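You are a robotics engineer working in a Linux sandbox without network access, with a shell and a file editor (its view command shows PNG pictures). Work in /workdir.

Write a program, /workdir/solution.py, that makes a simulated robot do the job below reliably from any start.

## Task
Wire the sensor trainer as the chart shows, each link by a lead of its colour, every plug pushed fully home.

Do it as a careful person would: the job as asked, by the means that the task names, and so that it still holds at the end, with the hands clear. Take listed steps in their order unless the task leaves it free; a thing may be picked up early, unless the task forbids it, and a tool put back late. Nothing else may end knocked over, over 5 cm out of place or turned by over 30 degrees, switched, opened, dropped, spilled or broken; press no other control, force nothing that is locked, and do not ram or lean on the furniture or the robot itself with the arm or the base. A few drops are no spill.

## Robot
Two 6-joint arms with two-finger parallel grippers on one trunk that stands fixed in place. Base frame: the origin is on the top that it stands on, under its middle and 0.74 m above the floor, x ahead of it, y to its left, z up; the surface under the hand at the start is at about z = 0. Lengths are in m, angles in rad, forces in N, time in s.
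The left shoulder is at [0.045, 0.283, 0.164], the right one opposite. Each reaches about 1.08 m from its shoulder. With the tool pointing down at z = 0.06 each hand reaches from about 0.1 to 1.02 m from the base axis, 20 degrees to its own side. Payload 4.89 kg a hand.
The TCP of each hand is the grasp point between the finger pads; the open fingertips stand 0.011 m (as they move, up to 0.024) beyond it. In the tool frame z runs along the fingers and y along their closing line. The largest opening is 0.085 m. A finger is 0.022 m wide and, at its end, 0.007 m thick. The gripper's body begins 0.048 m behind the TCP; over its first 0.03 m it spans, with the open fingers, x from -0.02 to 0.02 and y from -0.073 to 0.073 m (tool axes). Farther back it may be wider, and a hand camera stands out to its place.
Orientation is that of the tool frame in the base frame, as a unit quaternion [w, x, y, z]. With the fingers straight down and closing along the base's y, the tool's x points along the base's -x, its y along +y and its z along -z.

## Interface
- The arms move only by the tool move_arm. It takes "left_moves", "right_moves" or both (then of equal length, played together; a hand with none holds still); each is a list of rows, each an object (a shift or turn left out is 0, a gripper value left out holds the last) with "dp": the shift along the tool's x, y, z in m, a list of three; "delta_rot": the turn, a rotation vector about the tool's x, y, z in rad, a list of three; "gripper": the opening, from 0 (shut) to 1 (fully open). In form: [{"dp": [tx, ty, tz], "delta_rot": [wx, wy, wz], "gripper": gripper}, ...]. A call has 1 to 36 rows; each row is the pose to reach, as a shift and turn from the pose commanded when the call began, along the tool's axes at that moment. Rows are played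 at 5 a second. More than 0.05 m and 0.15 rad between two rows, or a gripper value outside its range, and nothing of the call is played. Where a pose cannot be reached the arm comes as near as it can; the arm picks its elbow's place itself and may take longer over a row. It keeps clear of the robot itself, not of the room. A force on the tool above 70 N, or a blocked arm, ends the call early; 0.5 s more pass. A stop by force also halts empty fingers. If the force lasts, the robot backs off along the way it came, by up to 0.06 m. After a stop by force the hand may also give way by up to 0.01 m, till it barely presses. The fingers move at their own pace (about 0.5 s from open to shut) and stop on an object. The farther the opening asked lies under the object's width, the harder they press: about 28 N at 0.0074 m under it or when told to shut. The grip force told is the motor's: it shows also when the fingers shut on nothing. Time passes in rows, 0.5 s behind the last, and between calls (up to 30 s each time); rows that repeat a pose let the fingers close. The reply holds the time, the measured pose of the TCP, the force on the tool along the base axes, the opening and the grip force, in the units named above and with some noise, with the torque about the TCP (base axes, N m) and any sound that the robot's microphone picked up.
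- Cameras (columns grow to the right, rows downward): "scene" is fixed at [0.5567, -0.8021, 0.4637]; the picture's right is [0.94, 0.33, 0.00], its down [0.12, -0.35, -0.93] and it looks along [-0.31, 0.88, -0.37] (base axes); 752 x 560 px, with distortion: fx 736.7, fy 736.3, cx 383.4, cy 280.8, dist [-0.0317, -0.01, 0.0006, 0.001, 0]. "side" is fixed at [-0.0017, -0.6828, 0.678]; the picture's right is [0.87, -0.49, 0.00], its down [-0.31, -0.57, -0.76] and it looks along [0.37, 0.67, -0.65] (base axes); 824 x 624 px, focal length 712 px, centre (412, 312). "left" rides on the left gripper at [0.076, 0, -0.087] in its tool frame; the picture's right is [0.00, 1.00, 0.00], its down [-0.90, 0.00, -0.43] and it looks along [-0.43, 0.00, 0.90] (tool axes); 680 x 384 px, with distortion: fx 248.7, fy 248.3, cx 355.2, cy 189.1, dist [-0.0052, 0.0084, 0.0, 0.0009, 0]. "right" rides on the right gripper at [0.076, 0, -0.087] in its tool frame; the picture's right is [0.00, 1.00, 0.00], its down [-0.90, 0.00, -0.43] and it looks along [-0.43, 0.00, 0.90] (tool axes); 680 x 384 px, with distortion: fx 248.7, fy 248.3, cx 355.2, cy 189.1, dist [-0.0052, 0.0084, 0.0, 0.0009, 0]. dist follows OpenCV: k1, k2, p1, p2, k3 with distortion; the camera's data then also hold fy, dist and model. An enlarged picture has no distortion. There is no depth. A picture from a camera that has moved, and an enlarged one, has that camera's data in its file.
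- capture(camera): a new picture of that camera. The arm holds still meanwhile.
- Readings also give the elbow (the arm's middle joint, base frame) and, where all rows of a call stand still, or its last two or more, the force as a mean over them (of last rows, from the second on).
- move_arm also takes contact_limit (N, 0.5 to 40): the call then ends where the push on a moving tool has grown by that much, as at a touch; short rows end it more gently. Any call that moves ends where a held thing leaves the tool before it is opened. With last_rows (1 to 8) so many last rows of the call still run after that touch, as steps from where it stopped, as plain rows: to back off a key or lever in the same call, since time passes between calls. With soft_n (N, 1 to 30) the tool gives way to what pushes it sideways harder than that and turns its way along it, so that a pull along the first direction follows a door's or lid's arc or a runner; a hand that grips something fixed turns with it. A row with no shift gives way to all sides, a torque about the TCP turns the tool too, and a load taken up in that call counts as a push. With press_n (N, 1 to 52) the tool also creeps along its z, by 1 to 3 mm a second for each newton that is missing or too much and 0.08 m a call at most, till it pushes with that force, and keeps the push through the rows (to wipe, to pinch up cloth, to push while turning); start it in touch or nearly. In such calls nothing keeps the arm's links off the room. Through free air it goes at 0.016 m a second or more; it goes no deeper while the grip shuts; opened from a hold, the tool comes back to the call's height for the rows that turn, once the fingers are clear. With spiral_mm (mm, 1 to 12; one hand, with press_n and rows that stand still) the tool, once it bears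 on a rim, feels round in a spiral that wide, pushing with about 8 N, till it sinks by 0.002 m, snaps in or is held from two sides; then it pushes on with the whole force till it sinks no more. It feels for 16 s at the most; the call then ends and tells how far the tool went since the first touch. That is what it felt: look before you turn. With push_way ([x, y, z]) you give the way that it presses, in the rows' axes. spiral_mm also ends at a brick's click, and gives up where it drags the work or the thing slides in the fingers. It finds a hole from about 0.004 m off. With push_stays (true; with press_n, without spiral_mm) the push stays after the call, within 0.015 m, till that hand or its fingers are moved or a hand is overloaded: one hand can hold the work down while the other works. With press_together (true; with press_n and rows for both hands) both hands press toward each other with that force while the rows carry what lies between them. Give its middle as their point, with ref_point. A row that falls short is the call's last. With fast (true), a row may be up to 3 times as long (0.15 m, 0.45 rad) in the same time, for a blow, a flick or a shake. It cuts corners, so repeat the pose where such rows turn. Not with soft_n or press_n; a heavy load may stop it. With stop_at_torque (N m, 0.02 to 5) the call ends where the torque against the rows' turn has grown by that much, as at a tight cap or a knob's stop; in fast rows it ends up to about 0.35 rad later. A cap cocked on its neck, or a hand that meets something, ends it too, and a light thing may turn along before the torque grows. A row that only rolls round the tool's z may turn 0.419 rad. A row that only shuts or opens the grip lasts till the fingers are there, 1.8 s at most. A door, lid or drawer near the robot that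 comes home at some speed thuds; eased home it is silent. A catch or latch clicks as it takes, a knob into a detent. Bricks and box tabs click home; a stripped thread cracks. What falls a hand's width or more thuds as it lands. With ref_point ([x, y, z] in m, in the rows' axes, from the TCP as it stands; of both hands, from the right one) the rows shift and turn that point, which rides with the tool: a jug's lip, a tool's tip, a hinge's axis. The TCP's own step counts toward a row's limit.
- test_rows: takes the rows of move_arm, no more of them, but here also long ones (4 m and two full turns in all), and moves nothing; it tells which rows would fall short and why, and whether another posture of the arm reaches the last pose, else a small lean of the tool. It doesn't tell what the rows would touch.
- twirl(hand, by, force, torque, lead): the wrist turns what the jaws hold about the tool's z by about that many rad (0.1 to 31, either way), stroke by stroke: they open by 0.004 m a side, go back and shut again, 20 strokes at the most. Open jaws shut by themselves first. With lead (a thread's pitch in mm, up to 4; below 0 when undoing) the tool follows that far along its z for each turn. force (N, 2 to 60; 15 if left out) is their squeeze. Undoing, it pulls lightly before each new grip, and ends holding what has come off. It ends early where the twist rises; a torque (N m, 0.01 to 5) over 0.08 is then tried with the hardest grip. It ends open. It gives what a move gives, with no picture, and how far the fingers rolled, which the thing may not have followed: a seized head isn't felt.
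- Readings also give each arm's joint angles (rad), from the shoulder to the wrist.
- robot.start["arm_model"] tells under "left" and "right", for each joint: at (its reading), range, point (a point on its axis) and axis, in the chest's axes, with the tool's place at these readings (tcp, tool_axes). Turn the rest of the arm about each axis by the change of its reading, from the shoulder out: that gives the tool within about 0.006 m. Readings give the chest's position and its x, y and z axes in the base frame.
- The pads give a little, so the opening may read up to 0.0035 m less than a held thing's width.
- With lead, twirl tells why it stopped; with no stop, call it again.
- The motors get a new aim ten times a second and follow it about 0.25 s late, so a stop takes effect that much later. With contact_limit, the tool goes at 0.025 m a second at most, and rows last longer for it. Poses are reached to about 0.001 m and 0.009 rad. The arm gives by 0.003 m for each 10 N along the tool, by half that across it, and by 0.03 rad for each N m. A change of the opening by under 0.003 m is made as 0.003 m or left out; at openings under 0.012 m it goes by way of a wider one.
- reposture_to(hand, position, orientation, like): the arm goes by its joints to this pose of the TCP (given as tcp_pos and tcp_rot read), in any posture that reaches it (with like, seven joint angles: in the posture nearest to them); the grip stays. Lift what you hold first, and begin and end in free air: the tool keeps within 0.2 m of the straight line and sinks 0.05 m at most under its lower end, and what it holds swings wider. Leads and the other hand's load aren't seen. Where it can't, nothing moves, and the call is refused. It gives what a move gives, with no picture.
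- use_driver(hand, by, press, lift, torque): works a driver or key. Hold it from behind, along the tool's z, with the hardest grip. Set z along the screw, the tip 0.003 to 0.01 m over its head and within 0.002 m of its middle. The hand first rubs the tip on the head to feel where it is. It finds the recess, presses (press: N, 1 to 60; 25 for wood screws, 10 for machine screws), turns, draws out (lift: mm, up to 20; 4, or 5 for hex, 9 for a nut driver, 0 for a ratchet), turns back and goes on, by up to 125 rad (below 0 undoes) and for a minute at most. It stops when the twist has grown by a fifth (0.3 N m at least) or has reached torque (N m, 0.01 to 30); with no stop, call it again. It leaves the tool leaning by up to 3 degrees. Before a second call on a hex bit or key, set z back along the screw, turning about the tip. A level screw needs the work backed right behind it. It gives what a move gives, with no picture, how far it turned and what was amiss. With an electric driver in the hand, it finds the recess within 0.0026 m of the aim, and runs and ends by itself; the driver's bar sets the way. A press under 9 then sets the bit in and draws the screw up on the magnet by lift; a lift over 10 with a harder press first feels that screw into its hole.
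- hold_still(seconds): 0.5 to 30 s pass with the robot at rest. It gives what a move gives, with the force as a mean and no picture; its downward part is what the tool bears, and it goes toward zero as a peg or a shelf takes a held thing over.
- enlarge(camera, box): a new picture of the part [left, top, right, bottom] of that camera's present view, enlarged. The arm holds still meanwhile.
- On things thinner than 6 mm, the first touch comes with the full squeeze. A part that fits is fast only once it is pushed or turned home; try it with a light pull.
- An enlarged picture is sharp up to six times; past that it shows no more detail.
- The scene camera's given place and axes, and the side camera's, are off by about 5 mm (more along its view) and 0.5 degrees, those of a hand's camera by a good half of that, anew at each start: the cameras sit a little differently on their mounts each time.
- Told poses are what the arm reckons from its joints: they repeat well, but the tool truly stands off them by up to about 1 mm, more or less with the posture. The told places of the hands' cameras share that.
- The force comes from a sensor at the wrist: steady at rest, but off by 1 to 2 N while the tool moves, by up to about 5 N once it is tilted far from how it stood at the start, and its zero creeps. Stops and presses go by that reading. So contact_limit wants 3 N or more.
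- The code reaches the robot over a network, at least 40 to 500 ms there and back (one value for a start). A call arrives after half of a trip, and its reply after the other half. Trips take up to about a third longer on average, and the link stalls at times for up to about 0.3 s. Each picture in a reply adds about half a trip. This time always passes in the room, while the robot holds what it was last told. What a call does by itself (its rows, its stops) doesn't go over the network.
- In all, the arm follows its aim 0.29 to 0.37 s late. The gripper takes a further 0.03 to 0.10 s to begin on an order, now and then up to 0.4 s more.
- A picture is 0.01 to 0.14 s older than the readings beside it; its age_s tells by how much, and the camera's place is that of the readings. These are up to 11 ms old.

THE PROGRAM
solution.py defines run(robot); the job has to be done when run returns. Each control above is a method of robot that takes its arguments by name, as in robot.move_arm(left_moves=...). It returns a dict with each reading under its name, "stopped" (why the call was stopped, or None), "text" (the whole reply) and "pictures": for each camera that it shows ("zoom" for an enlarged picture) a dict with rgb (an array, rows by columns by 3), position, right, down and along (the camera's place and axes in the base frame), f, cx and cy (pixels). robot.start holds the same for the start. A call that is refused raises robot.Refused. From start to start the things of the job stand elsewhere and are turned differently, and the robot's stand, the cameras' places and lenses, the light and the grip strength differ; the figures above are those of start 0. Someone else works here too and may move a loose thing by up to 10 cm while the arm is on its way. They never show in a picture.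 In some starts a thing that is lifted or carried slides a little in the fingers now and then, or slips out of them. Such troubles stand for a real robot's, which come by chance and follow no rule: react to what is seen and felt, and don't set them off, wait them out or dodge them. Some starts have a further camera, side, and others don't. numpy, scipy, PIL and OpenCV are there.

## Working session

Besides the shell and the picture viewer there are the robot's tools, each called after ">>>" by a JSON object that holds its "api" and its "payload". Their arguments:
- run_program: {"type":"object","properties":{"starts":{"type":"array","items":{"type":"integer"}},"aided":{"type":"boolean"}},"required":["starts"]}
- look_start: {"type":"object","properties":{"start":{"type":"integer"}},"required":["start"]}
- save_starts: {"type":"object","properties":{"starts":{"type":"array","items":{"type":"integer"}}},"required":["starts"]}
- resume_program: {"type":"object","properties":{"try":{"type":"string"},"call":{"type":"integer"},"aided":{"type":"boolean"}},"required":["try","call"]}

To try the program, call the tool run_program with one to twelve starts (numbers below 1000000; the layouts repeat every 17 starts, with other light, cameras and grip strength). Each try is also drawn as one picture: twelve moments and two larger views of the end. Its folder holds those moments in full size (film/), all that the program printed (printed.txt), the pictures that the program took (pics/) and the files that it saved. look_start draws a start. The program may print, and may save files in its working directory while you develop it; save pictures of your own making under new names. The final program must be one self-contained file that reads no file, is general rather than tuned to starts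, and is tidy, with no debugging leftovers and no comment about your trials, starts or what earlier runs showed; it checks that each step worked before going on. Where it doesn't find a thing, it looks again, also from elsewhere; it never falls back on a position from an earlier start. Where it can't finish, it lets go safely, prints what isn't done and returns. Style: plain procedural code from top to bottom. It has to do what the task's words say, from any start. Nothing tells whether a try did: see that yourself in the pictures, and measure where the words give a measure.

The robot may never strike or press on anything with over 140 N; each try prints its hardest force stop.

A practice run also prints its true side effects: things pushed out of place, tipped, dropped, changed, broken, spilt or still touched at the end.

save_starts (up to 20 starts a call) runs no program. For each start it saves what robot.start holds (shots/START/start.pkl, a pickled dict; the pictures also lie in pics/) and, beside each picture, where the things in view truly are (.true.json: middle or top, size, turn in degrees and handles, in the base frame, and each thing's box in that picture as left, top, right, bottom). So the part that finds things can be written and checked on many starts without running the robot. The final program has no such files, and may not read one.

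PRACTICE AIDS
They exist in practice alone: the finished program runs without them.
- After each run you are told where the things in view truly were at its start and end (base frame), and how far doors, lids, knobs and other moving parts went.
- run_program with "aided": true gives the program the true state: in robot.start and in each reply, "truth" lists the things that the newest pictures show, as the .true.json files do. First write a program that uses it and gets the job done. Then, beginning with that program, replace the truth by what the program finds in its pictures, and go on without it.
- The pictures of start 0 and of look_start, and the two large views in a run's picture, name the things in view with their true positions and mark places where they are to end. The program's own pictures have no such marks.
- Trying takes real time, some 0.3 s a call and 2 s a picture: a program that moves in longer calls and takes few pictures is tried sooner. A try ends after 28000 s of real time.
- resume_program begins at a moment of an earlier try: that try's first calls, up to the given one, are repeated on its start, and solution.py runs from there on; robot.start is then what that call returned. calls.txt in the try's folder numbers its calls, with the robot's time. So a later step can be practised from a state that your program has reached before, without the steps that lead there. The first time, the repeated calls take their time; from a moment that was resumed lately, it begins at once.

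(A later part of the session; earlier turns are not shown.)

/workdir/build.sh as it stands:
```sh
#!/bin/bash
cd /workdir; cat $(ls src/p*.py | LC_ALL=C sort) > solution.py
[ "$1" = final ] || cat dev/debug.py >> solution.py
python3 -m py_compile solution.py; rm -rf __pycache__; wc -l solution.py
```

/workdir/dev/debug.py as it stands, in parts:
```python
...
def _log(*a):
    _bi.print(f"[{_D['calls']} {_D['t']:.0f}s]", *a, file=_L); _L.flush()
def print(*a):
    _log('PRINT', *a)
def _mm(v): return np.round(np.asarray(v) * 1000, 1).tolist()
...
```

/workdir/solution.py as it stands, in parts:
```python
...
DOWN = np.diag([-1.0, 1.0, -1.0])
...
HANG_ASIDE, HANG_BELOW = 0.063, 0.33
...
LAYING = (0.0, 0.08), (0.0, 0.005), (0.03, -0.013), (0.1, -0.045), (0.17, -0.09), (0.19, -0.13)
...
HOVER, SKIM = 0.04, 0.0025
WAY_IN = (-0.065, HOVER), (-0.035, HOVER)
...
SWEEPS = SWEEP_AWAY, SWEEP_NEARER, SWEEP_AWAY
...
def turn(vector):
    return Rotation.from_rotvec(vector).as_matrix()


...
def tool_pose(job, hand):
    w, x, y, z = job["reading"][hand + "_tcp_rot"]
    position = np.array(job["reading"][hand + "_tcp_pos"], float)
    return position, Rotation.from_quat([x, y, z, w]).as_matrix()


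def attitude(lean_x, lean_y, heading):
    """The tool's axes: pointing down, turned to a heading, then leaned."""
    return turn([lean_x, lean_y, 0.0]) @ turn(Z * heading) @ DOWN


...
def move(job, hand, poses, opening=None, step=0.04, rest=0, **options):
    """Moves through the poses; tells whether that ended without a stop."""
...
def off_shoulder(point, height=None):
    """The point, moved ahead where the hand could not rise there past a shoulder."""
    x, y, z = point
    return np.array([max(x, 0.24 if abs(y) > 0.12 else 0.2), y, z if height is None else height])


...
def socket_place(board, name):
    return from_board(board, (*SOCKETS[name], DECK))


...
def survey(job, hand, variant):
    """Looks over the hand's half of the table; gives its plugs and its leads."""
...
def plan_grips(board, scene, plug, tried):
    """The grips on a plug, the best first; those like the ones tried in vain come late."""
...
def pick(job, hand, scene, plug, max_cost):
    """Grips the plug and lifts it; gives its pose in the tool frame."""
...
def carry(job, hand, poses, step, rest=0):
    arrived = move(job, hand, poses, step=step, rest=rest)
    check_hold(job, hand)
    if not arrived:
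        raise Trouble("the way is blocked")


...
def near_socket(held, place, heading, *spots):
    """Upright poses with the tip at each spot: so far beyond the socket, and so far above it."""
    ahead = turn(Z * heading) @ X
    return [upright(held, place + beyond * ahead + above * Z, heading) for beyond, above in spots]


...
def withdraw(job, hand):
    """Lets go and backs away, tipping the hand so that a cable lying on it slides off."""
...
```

```bash
cd /workdir && grep -E "PRINT|LAY|CONNECT|NOT HOME|SURVEY|>>" runs/021_start35/log.txt | grep -v -E "heard: snap|lead: done|out of reach" | cut -c1-90 | awk '{k=$0; sub(/^[^]]*\]/,"",k); if (k ~ /SURVEY/) {sv=$4; next} if (k!=p) print "sv" sv, $0; p=k}'; grep -A14 "SURVEY 7 " runs/021_start35/log.txt | cut -c1-120
```

```text
sv1 [46 82s] CONNECT SUPPLY 
sv2 [84 194s] CONNECT 24 V 
sv2 [97 239s]   LAY DOWN
sv2 [100 246s] PRINT SUPPLY to 24 V: the plug has to be gripped anew.
sv3 [116 276s] CONNECT 24 V 
sv4 [150 373s] CONNECT BUZZER 
sv5 [187 487s] CONNECT OUT 2 
sv5 [197 525s]   LAY DOWN
sv5 [200 532s] PRINT BUZZER to OUT 2: the plug has to be gripped anew.
sv6 [216 563s] CONNECT OUT 2 
sv7 [250 653s] PRINT LAMP to OUT 1: no loose blue lead is found.
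sv16 [365 1011s] CONNECT METAL 
sv17 [408 1122s] CONNECT IN 1 
sv18 [442 1214s] CONNECT LIMIT 
sv19 [479 1326s] CONNECT IN 2 
sv20 [513 1424s] CONNECT LIGHT 
sv21 [554 1540s] CONNECT IN 3 
sv23 [601 1692s] PRINT LAMP to OUT 1: no loose blue lead is found.
sv38 [795 2421s] CONNECT LAMP 
sv39 [832 2539s] CONNECT OUT 1 
sv39 [846 2598s]    >> stopped in row 17 (right hand): the force on the tool changed by as much
sv39 [857 2621s]    >> stopped in row 4 (right hand): the force on the tool changed by as much 
[250 653s] SURVEY 7 right
[250 653s]    plug 0 red SUPPLY [376, -183, 54] hd 0 tilt 0 lk [-0.77, -0.11, 0.9]
[250 653s]    plug 1 red 24 V [433, 0, 54] hd 0 tilt 0 lk [-0.39, 0.02, 0.68]
[250 653s]    plug 2 blue BUZZER [376, -125, 54] hd 0 tilt 0 lk [-0.53, 0.11, 0.46]
[250 653s]    plug 3 blue OUT 2 [433, 45, 54] hd 0 tilt 0 lk [-0.39, 0.12, 0.75]
[250 653s]    plug 4 blue  [325, -172, 16] hd 26 tilt 49 lk [0.55, 0.18, 0.69]
[250 653s]    plug 5 yellow  [145, 62, 8] hd -11 tilt 89 lk [0.39, 0.12, 0.79]
[250 653s]    plug 6 yellow  [155, 114, 8] hd -12 tilt 89 lk [0.36, 0.06, 0.74]
[250 653s]    plug 7 yellow  [224, 304, 8] hd 13 tilt 89 lk [0.57, 0.03, 0.67]
[250 653s]    plug 8 yellow  [83, 105, 8] hd -19 tilt 90 lk [0.14, 0.14, 0.68]
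[250 653s]    plug 9 yellow  [68, 55, 8] hd -18 tilt 90 lk [0.01, 0.12, 0.73]
[250 653s]    plug 10 yellow  [208, 355, 8] hd 10 tilt 89 lk [0.55, 0.04, 0.6]
[250 653s]   leads [(0, 1, 19.6, 310), (2, 3, 8.0, 315), (8, 9, 6.2, 315), (5, 6, 6.0, 315)]
[250 653s] PRINT LAMP to OUT 1: no loose blue lead is found.
[262 691s] SURVEY 8 right
```

View /workdir/runs/021_start35/sv07.jpg

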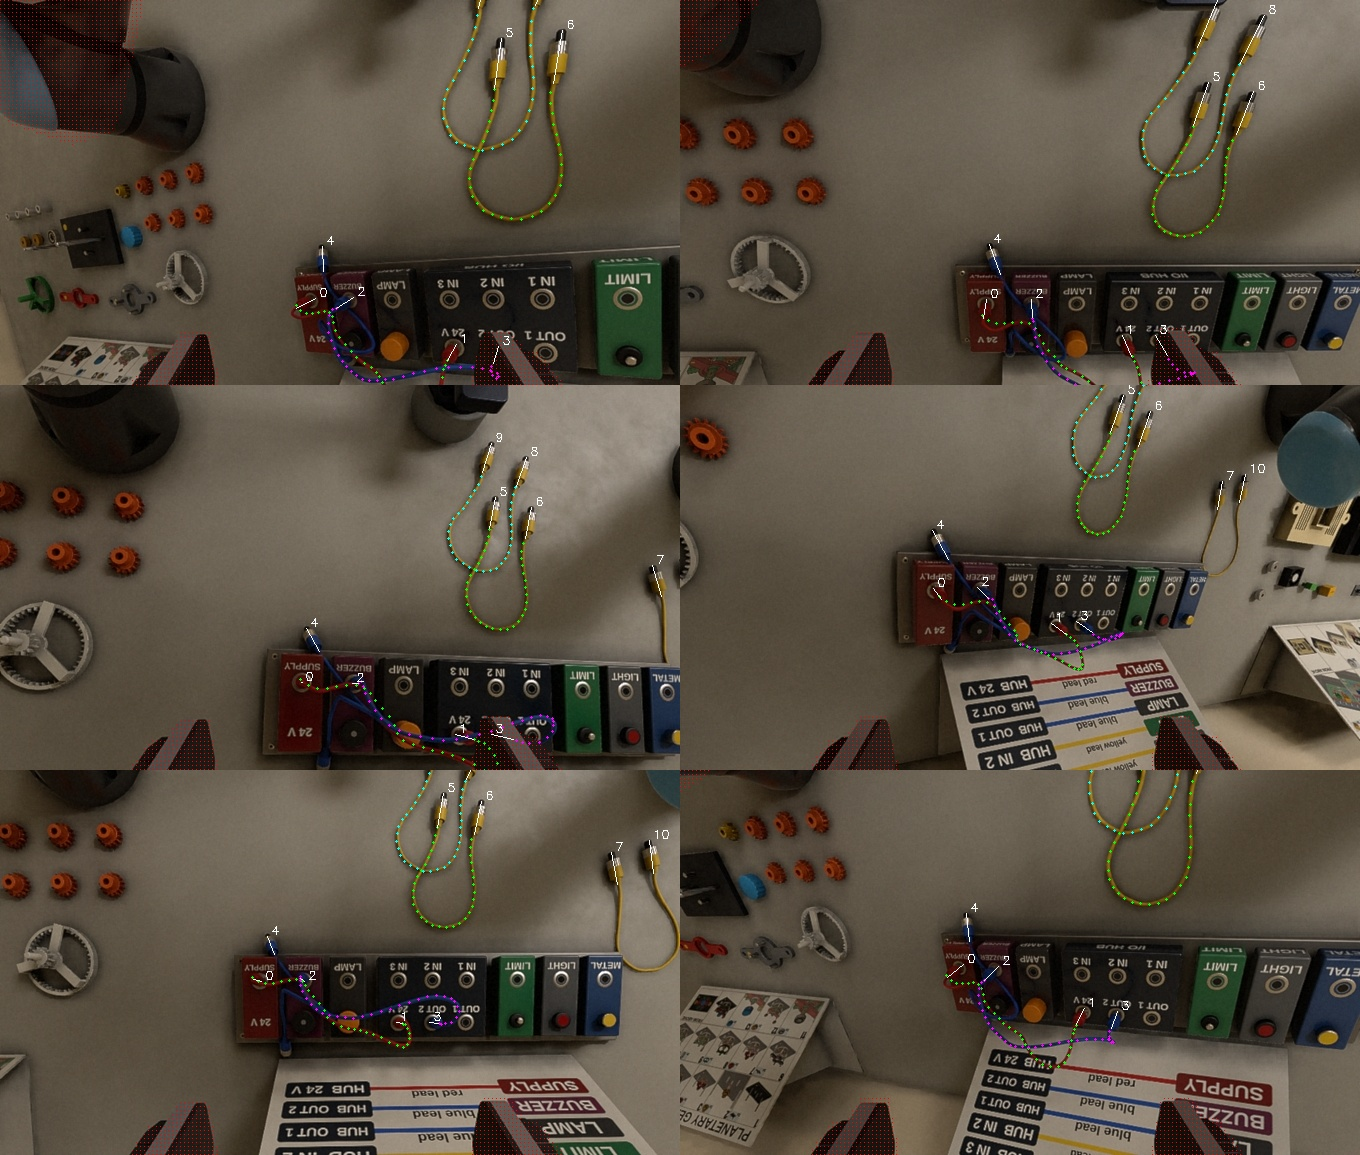

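View /workdir/runs/021_start35/sv40.jpg

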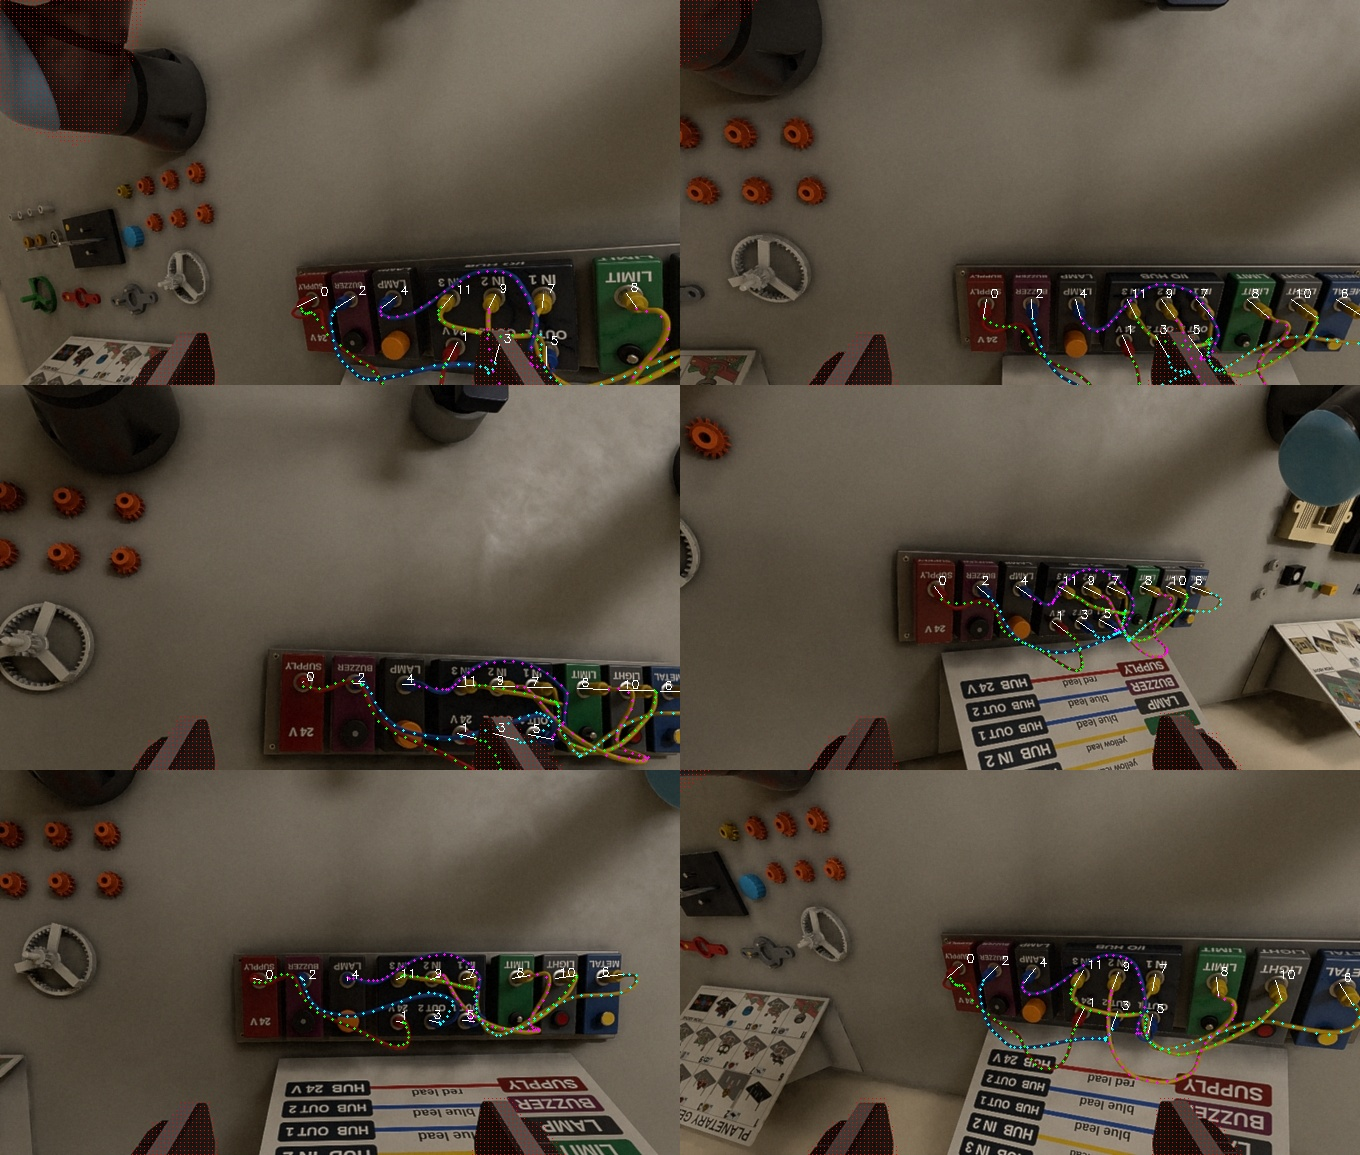

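```bash
cd /workdir && cat > dev/x_lay.py <<'E'


def _b(job, colour):
    job['robot'].capture(camera='side' if 'side' in job['robot'].start['pictures'] else 'scene')
    return [(np.round(np.array(t['centre']) * 1000).astype(int).tolist(), round(t.get('yaw', -90) + 90), t.get('tilt')) for t in _D['truth'] or []
            if colour + ' plug' in t['name'] and 'centre' in t]

def wire(job):
    hand = 'right'; board = job['board'][hand]
    scene = survey(job, hand, 0)
    blues = sorted((l for l in scene['leads'] if l['colour'] == 'blue'), key=lambda l: l['ends'][0]['middle'][1])
    reds = [l for l in scene['leads'] if l['colour'] == 'red']
    for k, lead in enumerate(reds + blues[1:]):
        plug = min(lead['ends'], key=lambda p: plan_grips(board, scene, p, [])[0]['cost'])
        try:
            pick(job, hand, scene, plug, 40)
            p = tool_pose(job, hand)[0]
            move(job, hand, [(off_shoulder(p, 0.43), DOWN), (np.array([0.75, -0.25, 0.55]), DOWN), (np.array([0.75, -0.25, 0.2]), DOWN)], step=0.025)
            move(job, hand, [(np.array([0.75, -0.25, 0.2]), DOWN)], 0.06, rest=2)
            move(job, hand, [(np.array([0.7, -0.25, 0.45]), DOWN)], 0.06)
        except Trouble as t:
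            print(t); withdraw(job, hand)
    scene = survey(job, hand, 0)
    lead = [l for l in scene['leads'] if l['colour'] == 'blue'][0]
    end = int(job['robot'].start['pictures']['scene']['rgb'].sum()) % 2
    plug = sorted(lead['ends'], key=lambda p: p['middle'][1])[end]
    _log('END', end)
    held = pick(job, hand, scene, plug, 40)
    place = socket_place(board, 'BUZZER')
    variants = list(itertools.product((2.0, 1.3, 2.35), (0.0, 0.5, 0.9, 1.3), (0.0, -0.45)))
    order = np.random.default_rng().permutation(len(variants))
    for k in order:
        swing, final, heading = variants[k]
        axes = attitude(0.0, 0.0, swing); ahead = turn(Z * heading) @ X
        tip = np.r_[place[:2], 0] - 0.21 * ahead
        foot = tip - HANG_ASIDE * turn(Z * swing) @ X
        position = tool_pose(job, hand)[0]
        carry(job, hand, [(off_shoulder(np.r_[min(position[0], place[0] - 0.1), position[1:]], 0.41), DOWN)], 0.025)
        carry(job, hand, [(off_shoulder(foot + along * ahead, HANG_BELOW + above), axes) for along, above in LAYING], 0.01)
        a = _b(job, 'blue')
        carry(job, hand, near_socket(held, place, final, *WAY_IN), 0.02, 2)
        move(job, hand, near_socket(held, place, final, *SWEEPS[0], (0.0, SKIM)), step=0.008)
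        b = _b(job, 'blue')
        _log('TRIAL', repr((end, swing, final, heading, _mm(place), a, b)))
E
./build.sh final >/dev/null; cat dev/x_lay.py dev/debug.py >> solution.py; python3 -m py_compile solution.py; rm -rf __pycache__
```

```text
(no output)
```

>>> {"api": "run_program", "payload": {"starts": [0,3,4,5,7,9,10,14], "aided": true}}

```text
start 0: the program ran to its end; ended at 212 s after 92 calls; force stops 4, the hardest at 70 N; side effects: none; picture: runs/022_start0/film.png
truly, at the start (base frame, m): yellow lead middle [0.374, 0.217, 0.004]; yellow plug middle [0.307, 0.248, 0.008], turned -78.0 degrees; yellow plug middle [0.318, 0.197, 0.008], turned -78.0 degrees; yellow lead middle [0.343, 0.099, 0.003]; yellow plug middle [0.264, 0.13, 0.008], turned -102.0 degrees; yellow plug middle [0.253, 0.079, 0.008], turned -102.0 degrees; yellow lead middle [0.332, 0.0, 0.003]; yellow plug middle [0.236, 0.03, 0.008], turned -80.0 degrees; yellow plug middle [0.245, -0.021, 0.008], turned -81.0 degrees; blue lead middle [0.29, -0.139, 0.006]; blue plug middle [0.208, -0.084, 0.007], turned -109.0 degrees; blue plug middle [0.191, -0.134, 0.008], turned -104.0 degrees; blue lead middle [0.269, -0.2, 0.004]; blue plug middle [0.17, -0.206, 0.007], turned -72.0 degrees; blue plug middle [0.188, -0.254, 0.008], turned -73.0 degrees; red lead middle [0.203, -0.193, 0.003]
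truly, at the end (base frame, m): yellow lead middle [0.374, 0.217, 0.004]; yellow plug middle [0.307, 0.248, 0.008], turned -78.0 degrees; yellow plug middle [0.318, 0.197, 0.008], turned -78.0 degrees; yellow lead middle [0.343, 0.099, 0.003]; yellow plug middle [0.264, 0.13, 0.008], turned -102.0 degrees; yellow plug middle [0.253, 0.079, 0.008], turned -102.0 degrees; yellow lead middle [0.332, 0.0, 0.003]; yellow plug middle [0.236, 0.03, 0.008], turned -80.0 degrees; yellow plug middle [0.245, -0.021, 0.008], turned -81.0 degrees; blue lead middle [0.578, -0.297, 0.033]; blue plug middle [0.514, -0.344, 0.007], turned 173.0 degrees; blue plug middle [0.526, -0.222, 0.013], turned 161.0 degrees; blue lead middle [0.274, -0.205, 0.003]; blue plug middle [0.18, -0.215, 0.008], turned -69.0 degrees; blue plug middle [0.189, -0.253, 0.008], turned -75.0 degrees; red lead middle [0.72, -0.282, 0.172]

start 3: the program ran to its end; ended at 699 s after 266 calls; force stops 4, the hardest at 90 N; side effects: plug3 lamp on the floor; plug3 out1 on the floor; picture: runs/022_start3/film.png
truly, at the start (base frame, m): yellow lead middle [0.38, 0.32, 0.003]; yellow plug middle [0.289, 0.356, 0.008], turned -96.0 degrees; yellow plug middle [0.283, 0.305, 0.008], turned -97.0 degrees; yellow lead middle [0.352, 0.193, 0.021]; yellow plug middle [0.259, 0.176, 0.007], turned -62.0 degrees; yellow plug middle [0.284, 0.13, 0.008], turned -62.0 degrees; yellow lead middle [0.294, 0.08, 0.003]; yellow plug middle [0.202, 0.114, 0.008], turned -95.0 degrees; yellow plug middle [0.198, 0.062, 0.008], turned -95.0 degrees; blue lead middle [0.302, -0.054, 0.003]; blue plug middle [0.208, -0.026, 0.008], turned -91.0 degrees; blue plug middle [0.206, -0.078, 0.008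], turned -91.0 degrees; blue lead middle [0.359, -0.171, 0.004]; blue plug middle [0.289, -0.155, 0.008], turned -92.0 degrees; blue plug middle [0.288, -0.207, 0.008], turned -92.0 degrees; red lead middle [0.381, -0.281, 0.003]
truly, at the end (base frame, m): yellow lead middle [0.38, 0.32, 0.003]; yellow plug middle [0.289, 0.356, 0.008], turned -96.0 degrees; yellow plug middle [0.283, 0.305, 0.008], turned -97.0 degrees; yellow lead middle [0.352, 0.193, 0.021]; yellow plug middle [0.259, 0.176, 0.007], turned -62.0 degrees; yellow plug middle [0.284, 0.13, 0.008], turned -62.0 degrees; yellow lead middle [0.294, 0.08, 0.003]; yellow plug middle [0.202, 0.114, 0.008], turned -95.0 degrees; yellow plug middle [0.198, 0.062, 0.008], turned -95.0 degrees; blue lead middle [0.677, -0.323, -0.717]; blue plug middle [0.597, -0.259, -0.731], turned -15.0 degrees; blue plug middle [0.598, -0.388, -0.732], turned -68.0 degrees; blue lead middle [0.366, -0.21, 0.04]; blue plug middle [0.412, -0.187, 0.05], turned -9.0 degrees; blue plug middle [0.341, -0.172, 0.008], turned 8.0 degrees; red lead middle [0.678, -0.332, 0.006]

start 4: the program ran to its end; ended at 685 s after 221 calls; force stops 2, the hardest at 81 N; side effects: none; picture: runs/022_start4/film.png
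truly, at the start (base frame, m): yellow lead middle [0.247, 0.275, 0.003]; yellow plug middle [0.163, 0.324, 0.008], turned -105.0 degrees; yellow plug middle [0.15, 0.275, 0.008], turned -105.0 degrees; yellow lead middle [0.238, 0.15, 0.003]; yellow plug middle [0.14, 0.149, 0.008], turned -74.0 degrees; yellow plug middle [0.155, 0.099, 0.008], turned -74.0 degrees; yellow lead middle [0.368, 0.095, 0.006]; yellow plug middle [0.315, 0.121, 0.008], turned -96.0 degrees; yellow plug middle [0.309, 0.069, 0.008], turned -96.0 degrees; blue lead middle [0.261, -0.041, 0.003]; blue plug middle [0.19, -0.002, 0.008], turned -128.0 degrees; blue plug middle [0.158, -0.043, 0.008], turned -128.0 degrees; blue lead middle [0.362, -0.111, 0.003]; blue plug middle [0.307, -0.074, 0.008], turned -107.0 degrees; blue plug middle [0.292, -0.123, 0.008], turned -107.0 degrees; red lead middle [0.404, -0.277, 0.003]
truly, at the end (base frame, m): yellow lead middle [0.247, 0.275, 0.003]; yellow plug middle [0.163, 0.324, 0.008], turned -105.0 degrees; yellow plug middle [0.15, 0.275, 0.008], turned -105.0 degrees; yellow lead middle [0.238, 0.15, 0.003]; yellow plug middle [0.14, 0.149, 0.008], turned -74.0 degrees; yellow plug middle [0.155, 0.099, 0.008], turned -74.0 degrees; yellow lead middle [0.368, 0.095, 0.006]; yellow plug middle [0.315, 0.121, 0.008], turned -96.0 degrees; yellow plug middle [0.308, 0.069, 0.008], turned -97.0 degrees; blue lead middle [0.398, -0.188, 0.029]; blue plug middle [0.449, -0.14, 0.05], turned 34.0 degrees; blue plug middle [0.294, -0.166, 0.008], turned -146.0 degrees; blue lead middle [0.362, -0.111, 0.003]; blue plug middle [0.304, -0.072, 0.008], turned -112.0 degrees; blue plug middle [0.302, -0.109, 0.008], turned -120.0 degrees; red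 lead middle [0.73, -0.247, -0.162]

start 5: the program ran to its end; ended at 700 s after 265 calls; force stops 4, the hardest at 76 N; side effects: none; picture: runs/022_start5/film.png
truly, at the start (base frame, m): yellow lead middle [0.207, 0.105, 0.003]; yellow plug middle [0.131, 0.167, 0.008], turned -114.0 degrees; yellow plug middle [0.11, 0.119, 0.008], turned -114.0 degrees; yellow lead middle [0.236, 0.043, 0.004]; yellow plug middle [0.139, 0.067, 0.008], turned -90.0 degrees; yellow plug middle [0.144, 0.015, 0.008], turned -90.0 degrees; yellow lead middle [0.355, 0.054, 0.004]; yellow plug middle [0.297, 0.086, 0.008], turned -116.0 degrees; yellow plug middle [0.273, 0.042, 0.007], turned -117.0 degrees; blue lead middle [0.364, -0.073, 0.004]; blue plug middle [0.302, -0.035, 0.008], turned -92.0 degrees; blue plug middle [0.3, -0.087, 0.008], turned -92.0 degrees; blue lead middle [0.339, -0.165, 0.004]; blue plug middle [0.246, -0.146, 0.008], turned -75.0 degrees; blue plug middle [0.26, -0.195, 0.008], turned -75.0 degrees; red lead middle [0.273, -0.191, 0.003]
truly, at the end (base frame, m): yellow lead middle [0.207, 0.105, 0.003]; yellow plug middle [0.131, 0.167, 0.008], turned -114.0 degrees; yellow plug middle [0.11, 0.119, 0.008], turned -114.0 degrees; yellow lead middle [0.236, 0.043, 0.004]; yellow plug middle [0.139, 0.067, 0.008], turned -90.0 degrees; yellow plug middle [0.144, 0.015, 0.008], turned -90.0 degrees; yellow lead middle [0.355, 0.054, 0.004]; yellow plug middle [0.297, 0.086, 0.008], turned -116.0 degrees; yellow plug middle [0.273, 0.042, 0.008], turned -117.0 degrees; blue lead middle [0.73, -0.227, -0.068]; blue plug middle [0.696, -0.298, 0.008], turned 165.0 degrees; blue plug middle [0.728, -0.222,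 -0.214], turned 44.0 degrees; blue lead middle [0.392, -0.131, 0.035]; blue plug middle [0.31, -0.109, 0.008], turned -75.0 degrees; blue plug middle [0.348, -0.214, 0.008], turned 1.0 degrees; red lead middle [0.659, -0.308, 0.007]

start 7: the program ran to its end; ended at 674 s after 231 calls; force stops 4, the hardest at 104 N; side effects: plug3 lamp on the floor; plug3 out1 on the floor; plug5 supply on the floor; plug5 power on the floor; picture: runs/022_start7/film.png
truly, at the start (base frame, m): yellow lead middle [0.336, 0.345, 0.003]; yellow plug middle [0.244, 0.313, 0.008], turned -55.0 degrees; yellow plug middle [0.273, 0.27, 0.008], turned -55.0 degrees; yellow lead middle [0.336, 0.159, 0.003]; yellow plug middle [0.259, 0.204, 0.008], turned -113.0 degrees; yellow plug middle [0.239, 0.157, 0.008], turned -113.0 degrees; yellow lead middle [0.366, 0.056, 0.004]; yellow plug middle [0.297, 0.076, 0.008], turned -68.0 degrees; yellow plug middle [0.316, 0.028, 0.008], turned -68.0 degrees; blue lead middle [0.331, -0.018, 0.007]; blue plug middle [0.233, -0.037, 0.008], turned -60.0 degrees; blue plug middle [0.259, -0.081, 0.008], turned -60.0 degrees; blue lead middle [0.268, -0.098, 0.003]; blue plug middle [0.169, -0.098, 0.008], turned -75.0 degrees; blue plug middle [0.183, -0.148, 0.008], turned -75.0 degrees; red lead middle [0.385, -0.268, 0.003]
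truly, at the end (base frame, m): yellow lead middle [0.336, 0.345, 0.003]; yellow plug middle [0.244, 0.313, 0.008], turned -55.0 degrees; yellow plug middle [0.273, 0.27, 0.008], turned -55.0 degrees; yellow lead middle [0.336, 0.159, 0.003]; yellow plug middle [0.259, 0.204, 0.008], turned -113.0 degrees; yellow plug middle [0.239, 0.157, 0.008], turned -113.0 degrees; yellow lead middle [0.366, 0.056, 0.004]; yellow plug middle [0.297, 0.076, 0.008], turned -68.0 degrees; yellow plug middle [0.316, 0.028, 0.008], turned -67.0 degrees; blue lead middle [0.619, -0.286, -0.733]; blue plug middle [0.634, -0.179, -0.729], turned -17.0 degrees; blue plug middle [0.716, -0.255, -0.733], turned -55.0 degrees; blue lead middle [0.408, -0.216, 0.031]; blue plug middle [0.462, -0.187, 0.049], turned 10.0 degrees; blue plug middle [0.325, -0.159, 0.008], turned -149.0 degrees; red lead middle [0.648, -0.323, -0.734]

start 9: the program ran to its end; ended at 765 s after 266 calls; force stops 4, the hardest at 70 N; side effects: plug5 supply on the floor; plug5 power on the floor; picture: runs/022_start9/film.png
truly, at the start (base frame, m): yellow lead middle [0.322, 0.255, 0.003]; yellow plug middle [0.246, 0.317, 0.008], turned -114.0 degrees; yellow plug middle [0.225, 0.269, 0.008], turned -114.0 degrees; yellow lead middle [0.384, 0.184, 0.037]; yellow plug middle [0.31, 0.234, 0.008], turned -103.0 degrees; yellow plug middle [0.299, 0.184, 0.008], turned -103.0 degrees; yellow lead middle [0.325, 0.118, 0.003]; yellow plug middle [0.227, 0.121, 0.008], turned -76.0 degrees; yellow plug middle [0.239, 0.071, 0.008], turned -76.0 degrees; blue lead middle [0.333, -0.009, 0.008]; blue plug middle [0.235, 0.005, 0.008], turned -81.0 degrees; blue plug middle [0.243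, -0.047, 0.008], turned -81.0 degrees; blue lead middle [0.266, -0.062, 0.003]; blue plug middle [0.167, -0.068, 0.008], turned -71.0 degrees; blue plug middle [0.184, -0.117, 0.008], turned -71.0 degrees; red lead middle [0.381, -0.31, 0.003]
truly, at the end (base frame, m): yellow lead middle [0.322, 0.255, 0.003]; yellow plug middle [0.246, 0.317, 0.008], turned -114.0 degrees; yellow plug middle [0.225, 0.269, 0.008], turned -114.0 degrees; yellow lead middle [0.384, 0.184, 0.037]; yellow plug middle [0.31, 0.234, 0.008], turned -103.0 degrees; yellow plug middle [0.299, 0.184, 0.008], turned -103.0 degrees; yellow lead middle [0.325, 0.118, 0.003]; yellow plug middle [0.227, 0.121, 0.008], turned -76.0 degrees; yellow plug middle [0.239, 0.071, 0.008], turned -76.0 degrees; blue lead middle [0.72, -0.143, 0.036]; blue plug middle [0.705, -0.195, 0.012], turned 86.0 degrees; blue plug middle [0.729, -0.242, 0.008], turned -175.0 degrees; blue lead middle [0.394, -0.151, 0.035]; blue plug middle [0.446, -0.148, 0.049], turned -30.0 degrees; blue plug middle [0.3, -0.09, 0.008], turned -134.0 degrees; red lead middle [0.635, -0.483, -0.737]

start 10: the program ran to its end; ended at 688 s after 233 calls; force stops 4, the hardest at 70 N; side effects: plug5 supply on the floor; plug5 power on the floor; picture: runs/022_start10/film.png
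truly, at the start (base frame, m): yellow lead middle [0.251, 0.254, 0.003]; yellow plug middle [0.154, 0.268, 0.008], turned -83.0 degrees; yellow plug middle [0.16, 0.217, 0.008], turned -83.0 degrees; yellow lead middle [0.337, 0.173, 0.018]; yellow plug middle [0.254, 0.19, 0.007], turned -85.0 degrees; yellow plug middle [0.258, 0.141, 0.007], turned -85.0 degrees; yellow lead middle [0.306, 0.069, 0.003]; yellow plug middle [0.209, 0.059, 0.008], turned -68.0 degrees; yellow plug middle [0.228, 0.011, 0.008], turned -68.0 degrees; blue lead middle [0.279, -0.041, 0.003]; blue plug middle [0.181, -0.038, 0.008], turned -76.0 degrees; blue plug middle [0.193, -0.088, 0.008], turned -76.0 degrees; blue lead middle [0.321, -0.228, 0.003]; blue plug middle [0.253, -0.157, 0.008], turned -121.0 degrees; blue plug middle [0.226, -0.202, 0.008], turned -121.0 degrees; red lead middle [0.241, -0.225, 0.01]
truly, at the end (base frame, m): yellow lead middle [0.251, 0.254, 0.003]; yellow plug middle [0.154, 0.268, 0.008], turned -83.0 degrees; yellow plug middle [0.16, 0.217, 0.008], turned -83.0 degrees; yellow lead middle [0.337, 0.173, 0.018]; yellow plug middle [0.254, 0.19, 0.007], turned -85.0 degrees; yellow plug middle [0.258, 0.141, 0.007], turned -85.0 degrees; yellow lead middle [0.306, 0.07, 0.003]; yellow plug middle [0.209, 0.059, 0.008], turned -68.0 degrees; yellow plug middle [0.228, 0.011, 0.008], turned -68.0 degrees; blue lead middle [0.745, -0.342, -0.148]; blue plug middle [0.72, -0.339, 0.013], turned -114.0 degrees; blue plug middle [0.742, -0.356, -0.324], turned 75.0 degrees; blue lead middle [0.34, -0.261, 0.027]; blue plug middle [0.251, -0.225, 0.008], turned -97.0 degrees; blue plug middle [0.332, -0.311, 0.008], turned -130.0 degrees; red lead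 middle [0.676, -0.344, -0.721]

start 14: the program ran to its end; ended at 804 s after 265 calls; force stops 4, the hardest at 77 N; side effects: plug5 supply on the floor; plug5 power on the floor; picture: runs/022_start14/film.png
truly, at the start (base frame, m): yellow lead middle [0.343, 0.256, 0.003]; yellow plug middle [0.252, 0.27, 0.008], turned -80.0 degrees; yellow plug middle [0.261, 0.219, 0.008], turned -80.0 degrees; yellow lead middle [0.318, 0.126, 0.003]; yellow plug middle [0.232, 0.174, 0.008], turned -104.0 degrees; yellow plug middle [0.22, 0.123, 0.008], turned -104.0 degrees; yellow lead middle [0.29, 0.041, 0.004]; yellow plug middle [0.199, 0.075, 0.008], turned -98.0 degrees; yellow plug middle [0.192, 0.024, 0.008], turned -98.0 degrees; blue lead middle [0.362, -0.047, 0.003]; blue plug middle [0.296, -0.012, 0.008], turned -85.0 degrees; blue plug middle [0.3, -0.063, 0.008], turned -85.0 degrees; blue lead middle [0.258, -0.111, 0.003]; blue plug middle [0.157, -0.125, 0.008], turned -57.0 degrees; blue plug middle [0.185, -0.168, 0.008], turned -57.0 degrees; red lead middle [0.344, -0.313, 0.003]
truly, at the end (base frame, m): yellow lead middle [0.343, 0.256, 0.003]; yellow plug middle [0.252, 0.27, 0.008], turned -80.0 degrees; yellow plug middle [0.261, 0.219, 0.008], turned -80.0 degrees; yellow lead middle [0.318, 0.126, 0.003]; yellow plug middle [0.232, 0.174, 0.008], turned -104.0 degrees; yellow plug middle [0.22, 0.123, 0.008], turned -104.0 degrees; yellow lead middle [0.29, 0.044, 0.004]; yellow plug middle [0.199, 0.075, 0.008], turned -98.0 degrees; yellow plug middle [0.193, 0.029, 0.008], turned -97.0 degrees; blue lead middle [0.649, -0.234, 0.006]; blue plug middle [0.704, -0.233, 0.008], turned 111.0 degrees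; blue plug middle [0.711, -0.251, 0.008], turned 88.0 degrees; blue lead middle [0.418, -0.184, 0.042]; blue plug middle [0.432, -0.149, 0.05], turned 50.0 degrees; blue plug middle [0.324, -0.195, 0.011], turned -23.0 degrees; red lead middle [0.638, -0.397, -0.736]
```

```bash
cd /workdir; grep -h -E ">>|PRINT The" runs/022_start{0,7,3}/log.txt | cut -c1-200 | head -16; cat > dev/trials.py <<'E'
import sys,glob,collections,numpy as np
T=collections.defaultdict(list)
for r in sorted(glob.glob('runs/'+sys.argv[1])):
    for l in open(r+'/log.txt'):
        if 'TRIAL' in l:
            end,*v,place,a,b=eval(l.split('TRIAL')[1])
            f=lambda L:[p for p in L if -10<p[0][2]<60 and p[0][0]<470]
            a,b=f(a),f(b)
            if len(a)==1 and len(b)==1: T[tuple(v)].append((end,a[0],b[0],place,r[-2:]))
            elif len(a)==1 and not b: T[tuple(v)].append((end,a[0],None,place,r[-2:]))
for v in sorted(T):
    s=''
    for end,a,b,p,r in sorted(T[v],key=lambda t:t[0]):
        s+=f" |{end} ?" if b is None else f" |{end} {p[0]-a[0][0]:3.0f}>{p[0]-b[0][0]:3.0f},{b[0][1]-p[1]:4.0f} t{b[2]}"
    print(v,s)
E
python3 dev/trials.py '022*'
```

```text
[57 130s]    >> right hand out of reach, approached as far as the arm can: row 34 (row 34: joint 3 at its end (1 is at the shoulder); short by 0.013 m and 0.0 rad) [691.2, -247.0, 534.8]
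[58 132s]    >> stopped in row 4 (right hand): the force on the tool passed its limit at 70 N (the readings are from after the stop) [698.2, -247.2, 496.7]
[59 133s]    >> stopped in row 3 (right hand): the force on the tool passed its limit at 70 N (the readings are from after the stop) [700.6, -246.6, 466.6]
[72 164s]    >> right hand out of reach, approached as far as the arm can: row 21 (row 21: joint 3 at its end (1 is at the shoulder); short by 0.017 m and 0.0 rad) [687.0, -232.7, 536.1]
[73 165s]    >> stopped in row 6 (right hand): the force on the tool passed its limit at 70 N (the readings are from after the stop) [699.5, -236.3, 457.3]
[74 167s]    >> heard: thud | stopped in row 4 (right hand): the force on the tool passed its limit at 70 N (the readings are from after the stop) [704.9, -237.2, 419.9]
[91 209s] PRINT The trainer is not wired: there is no room for the fingers at the blue plug.
[57 136s]    >> right hand out of reach, approached as far as the arm can: row 29 (row 29: joint 3 at its end (1 is at the shoulder); short by 0.008 m and 0.0 rad) [698.6, -256.8, 535.3]
[58 138s]    >> stopped in row 1 (right hand): the force on the tool passed its limit at 104 N (the readings are from after the stop) [704.3, -253.5, 554.1]
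[59 139s]    >> heard: thud | stopped in row 1 (right hand): the force on the tool passed its limit at 85 N (the readings are from after the stop) [704.5, -255.7, 538.4]
[60 140s]    >> heard: thud [696.6, -250.3, 448.4]
[61 144s]    >> heard: thud, thud, thud, thud [337.2, 104.2, 324.9]
[72 171s]    >> right hand out of reach, approached as far as the arm can: row 21 (row 21: joint 3 at its end (1 is at the shoulder); short by 0.023 m and 0.0 rad) [685.7, -221.4, 533.7]
[73 173s]    >> stopped in row 7 (right hand): the force on the tool passed its limit at 85 N (the readings are from after the stop) [702.1, -229.0, 437.7]
[74 175s]    >> heard: thud, thud, thud | stopped in row 3 (right hand): the force on the tool passed its limit at 70 N (the readings are from after the stop) [704.1, -231.0, 413.1]
[75 176s]    >> heard: thud, thud [697.6, -247.6, 449.0]
(1.3, 0.0, -0.45)  |0 157>152,  60 t90 |0 133> 98,  19 t81 |1 139>136,  28 t84 |1 158>152,  27 t90 |1 155>131,  85 t85 |1 151>133,  83 t84
(1.3, 0.0, 0.0)  |0 170>165,  15 t83 |0 132> 99,  -3 t83 |1 169>159,   0 t90 |1 136>132, -35 t83 |1 143>133,  28 t89
(1.3, 0.5, -0.45)  |0 140>138,  73 t71 |0  97> 98,  69 t71 |1 148>148,  18 t82 |1 126>126,  12 t88 |1 159>158,  52 t90 |1 155>155,  28 t90
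(1.3, 0.5, 0.0)  |0 133>129, -17 t87 |1 167>168, -16 t89 |1 168>168, -41 t77 |1 161>167, -49 t90 |1 162>161, -41 t90
(1.3, 0.9, -0.45)  |0 137>136,  28 t81 |0 130>129,  55 t84 |1 160>161,  54 t84 |1 168>174,  62 t75 |1  97> 96, -23 t85 |1 159>160,  24 t90
(1.3, 0.9, 0.0)  |0 176>176,   3 t76 |0 131>127, -24 t87 |1 144>142,  -6 t80 |1 108>110, -44 t78 |1 162>164, -48 t90 |1 123>144,  24 t90
(1.3, 1.3, -0.45)  |0 156>151,  74 t90 |0  71> 51,   1 t72 |1 143>141,   8 t84 |1 148>152,   7 t77 |1  93> 90, -28 t83 |1 164>161,  14 t89
(1.3, 1.3, 0.0)  |0 169>168, -31 t90 |0 111>110,  -5 t77 |1  80> 81,   8 t69 |1 138>138, -45 t82 |1 174>190, -15 t90 |1 161>161, -27 t90
(2.0, 0.0, -0.45)  |0 147> 99,  61 t62 |0 131> 88,  41 t61 |1 129>121,  42 t84 |1  48> 46, -50 t48 |1 130>123,  73 t87 |1  50> 48,  76 t90
(2.0, 0.0, 0.0)  |0  91> 87,  -3 t68 |1 112>137,  -0 t89 |1 124>126, -36 t90 |1  63> 62, -63 t84 |1 125>143,  43 t89
(2.0, 0.5, -0.45)  |0 149>148,  51 t71 |0 139>137,  55 t71 |1  88> 90,   8 t63 |1  52> 44, -29 t48 |1  99> 99,   5 t67 |1 106>110,  61 t90
(2.0, 0.5, 0.0)  |0 161>161, -22 t70 |0 128>127,  20 t83 |1 114>115, -38 t66 |1 114>114, -58 t71 |1 118>142, -17 t90
(2.0, 0.9, -0.45)  |0 121>127,  56 t71 |1  99>101, -12 t65 |1 114>118, -15 t83 |1 124>131,  17 t90
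(2.0, 0.9, 0.0)  |0 104>104,   3 t66 |1 114>117, -40 t63 |1 112>114, -63 t74 |1  69> 73, -38 t61 |1 142>153, -25 t90
(2.0, 1.3, -0.45)  |0 148>146,  66 t82 |0 134>128,  60 t83 |1  82> 83,   6 t71 |1  92> 88,  -5 t71 |1  96> 95,   3 t71 |1 116>116,  36 t90
(2.0, 1.3, 0.0)  |0 163>162, -14 t82 |0  99>101,  19 t76 |1 111>115, -32 t80 |1  96> 96, -44 t79 |1 134>148,  -3 t90 |1 135>149, -27 t90
(2.35, 0.0, -0.45)  |0 153>151,  63 t82 |0 129> 93,  54 t63 |1  78> 60,  58 t66 |1 100> 76,  -1 t84 |1 105> 94,  86 t90 |1  62> 60,  13 t64
(2.35, 0.0, 0.0)  |0 164> 95,  31 t62 |0 125>104,   9 t82 |1  50> 67,  26 t65 |1 102> 48,  26 t86 |1 107>132,  78 t90 |1  62> 66, -46 t53
(2.35, 0.5, -0.45)  |0 149>146,  80 t80 |0 123>116,  68 t79 |1 118>120,  12 t80 |1  58> 50, -15 t48 |1 158>157,  81 t90
(2.35, 0.5, 0.0)  |0 143>144, -23 t90 |0 143>143,  17 t87 |1  62> 79,   8 t67 |1 144>146, -49 t79 |1 185>186,  11 t89 |1  58> 46, -32 t50
(2.35, 0.9, -0.45)  |0 131>136,  58 t71 |1  46> 45,   2 t49 |1 102>108, -10 t83 |1 104>105,  10 t71
(2.35, 0.9, 0.0)  |0 162>161,  -5 t88 |0 137>131,  26 t71 |1  62> 75,   4 t71 |1 112>114, -52 t71 |1 128>141,  -9 t90 |1  51> 49, -42 t49
(2.35, 1.3, -0.45)  |0 146>142,  67 t80 |0 132>130,  60 t83 |1 159>159,  56 t80 |1 102>104, -12 t76 |1 153>151,  57 t86 |1 150>149,  36 t87
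(2.35, 1.3, 0.0)  |0 173>172,  23 t84 |0 152>151,   6 t81 |1 113>108, -26 t71 |1 108>102, -56 t79 |1 116>145, -18 t90
```

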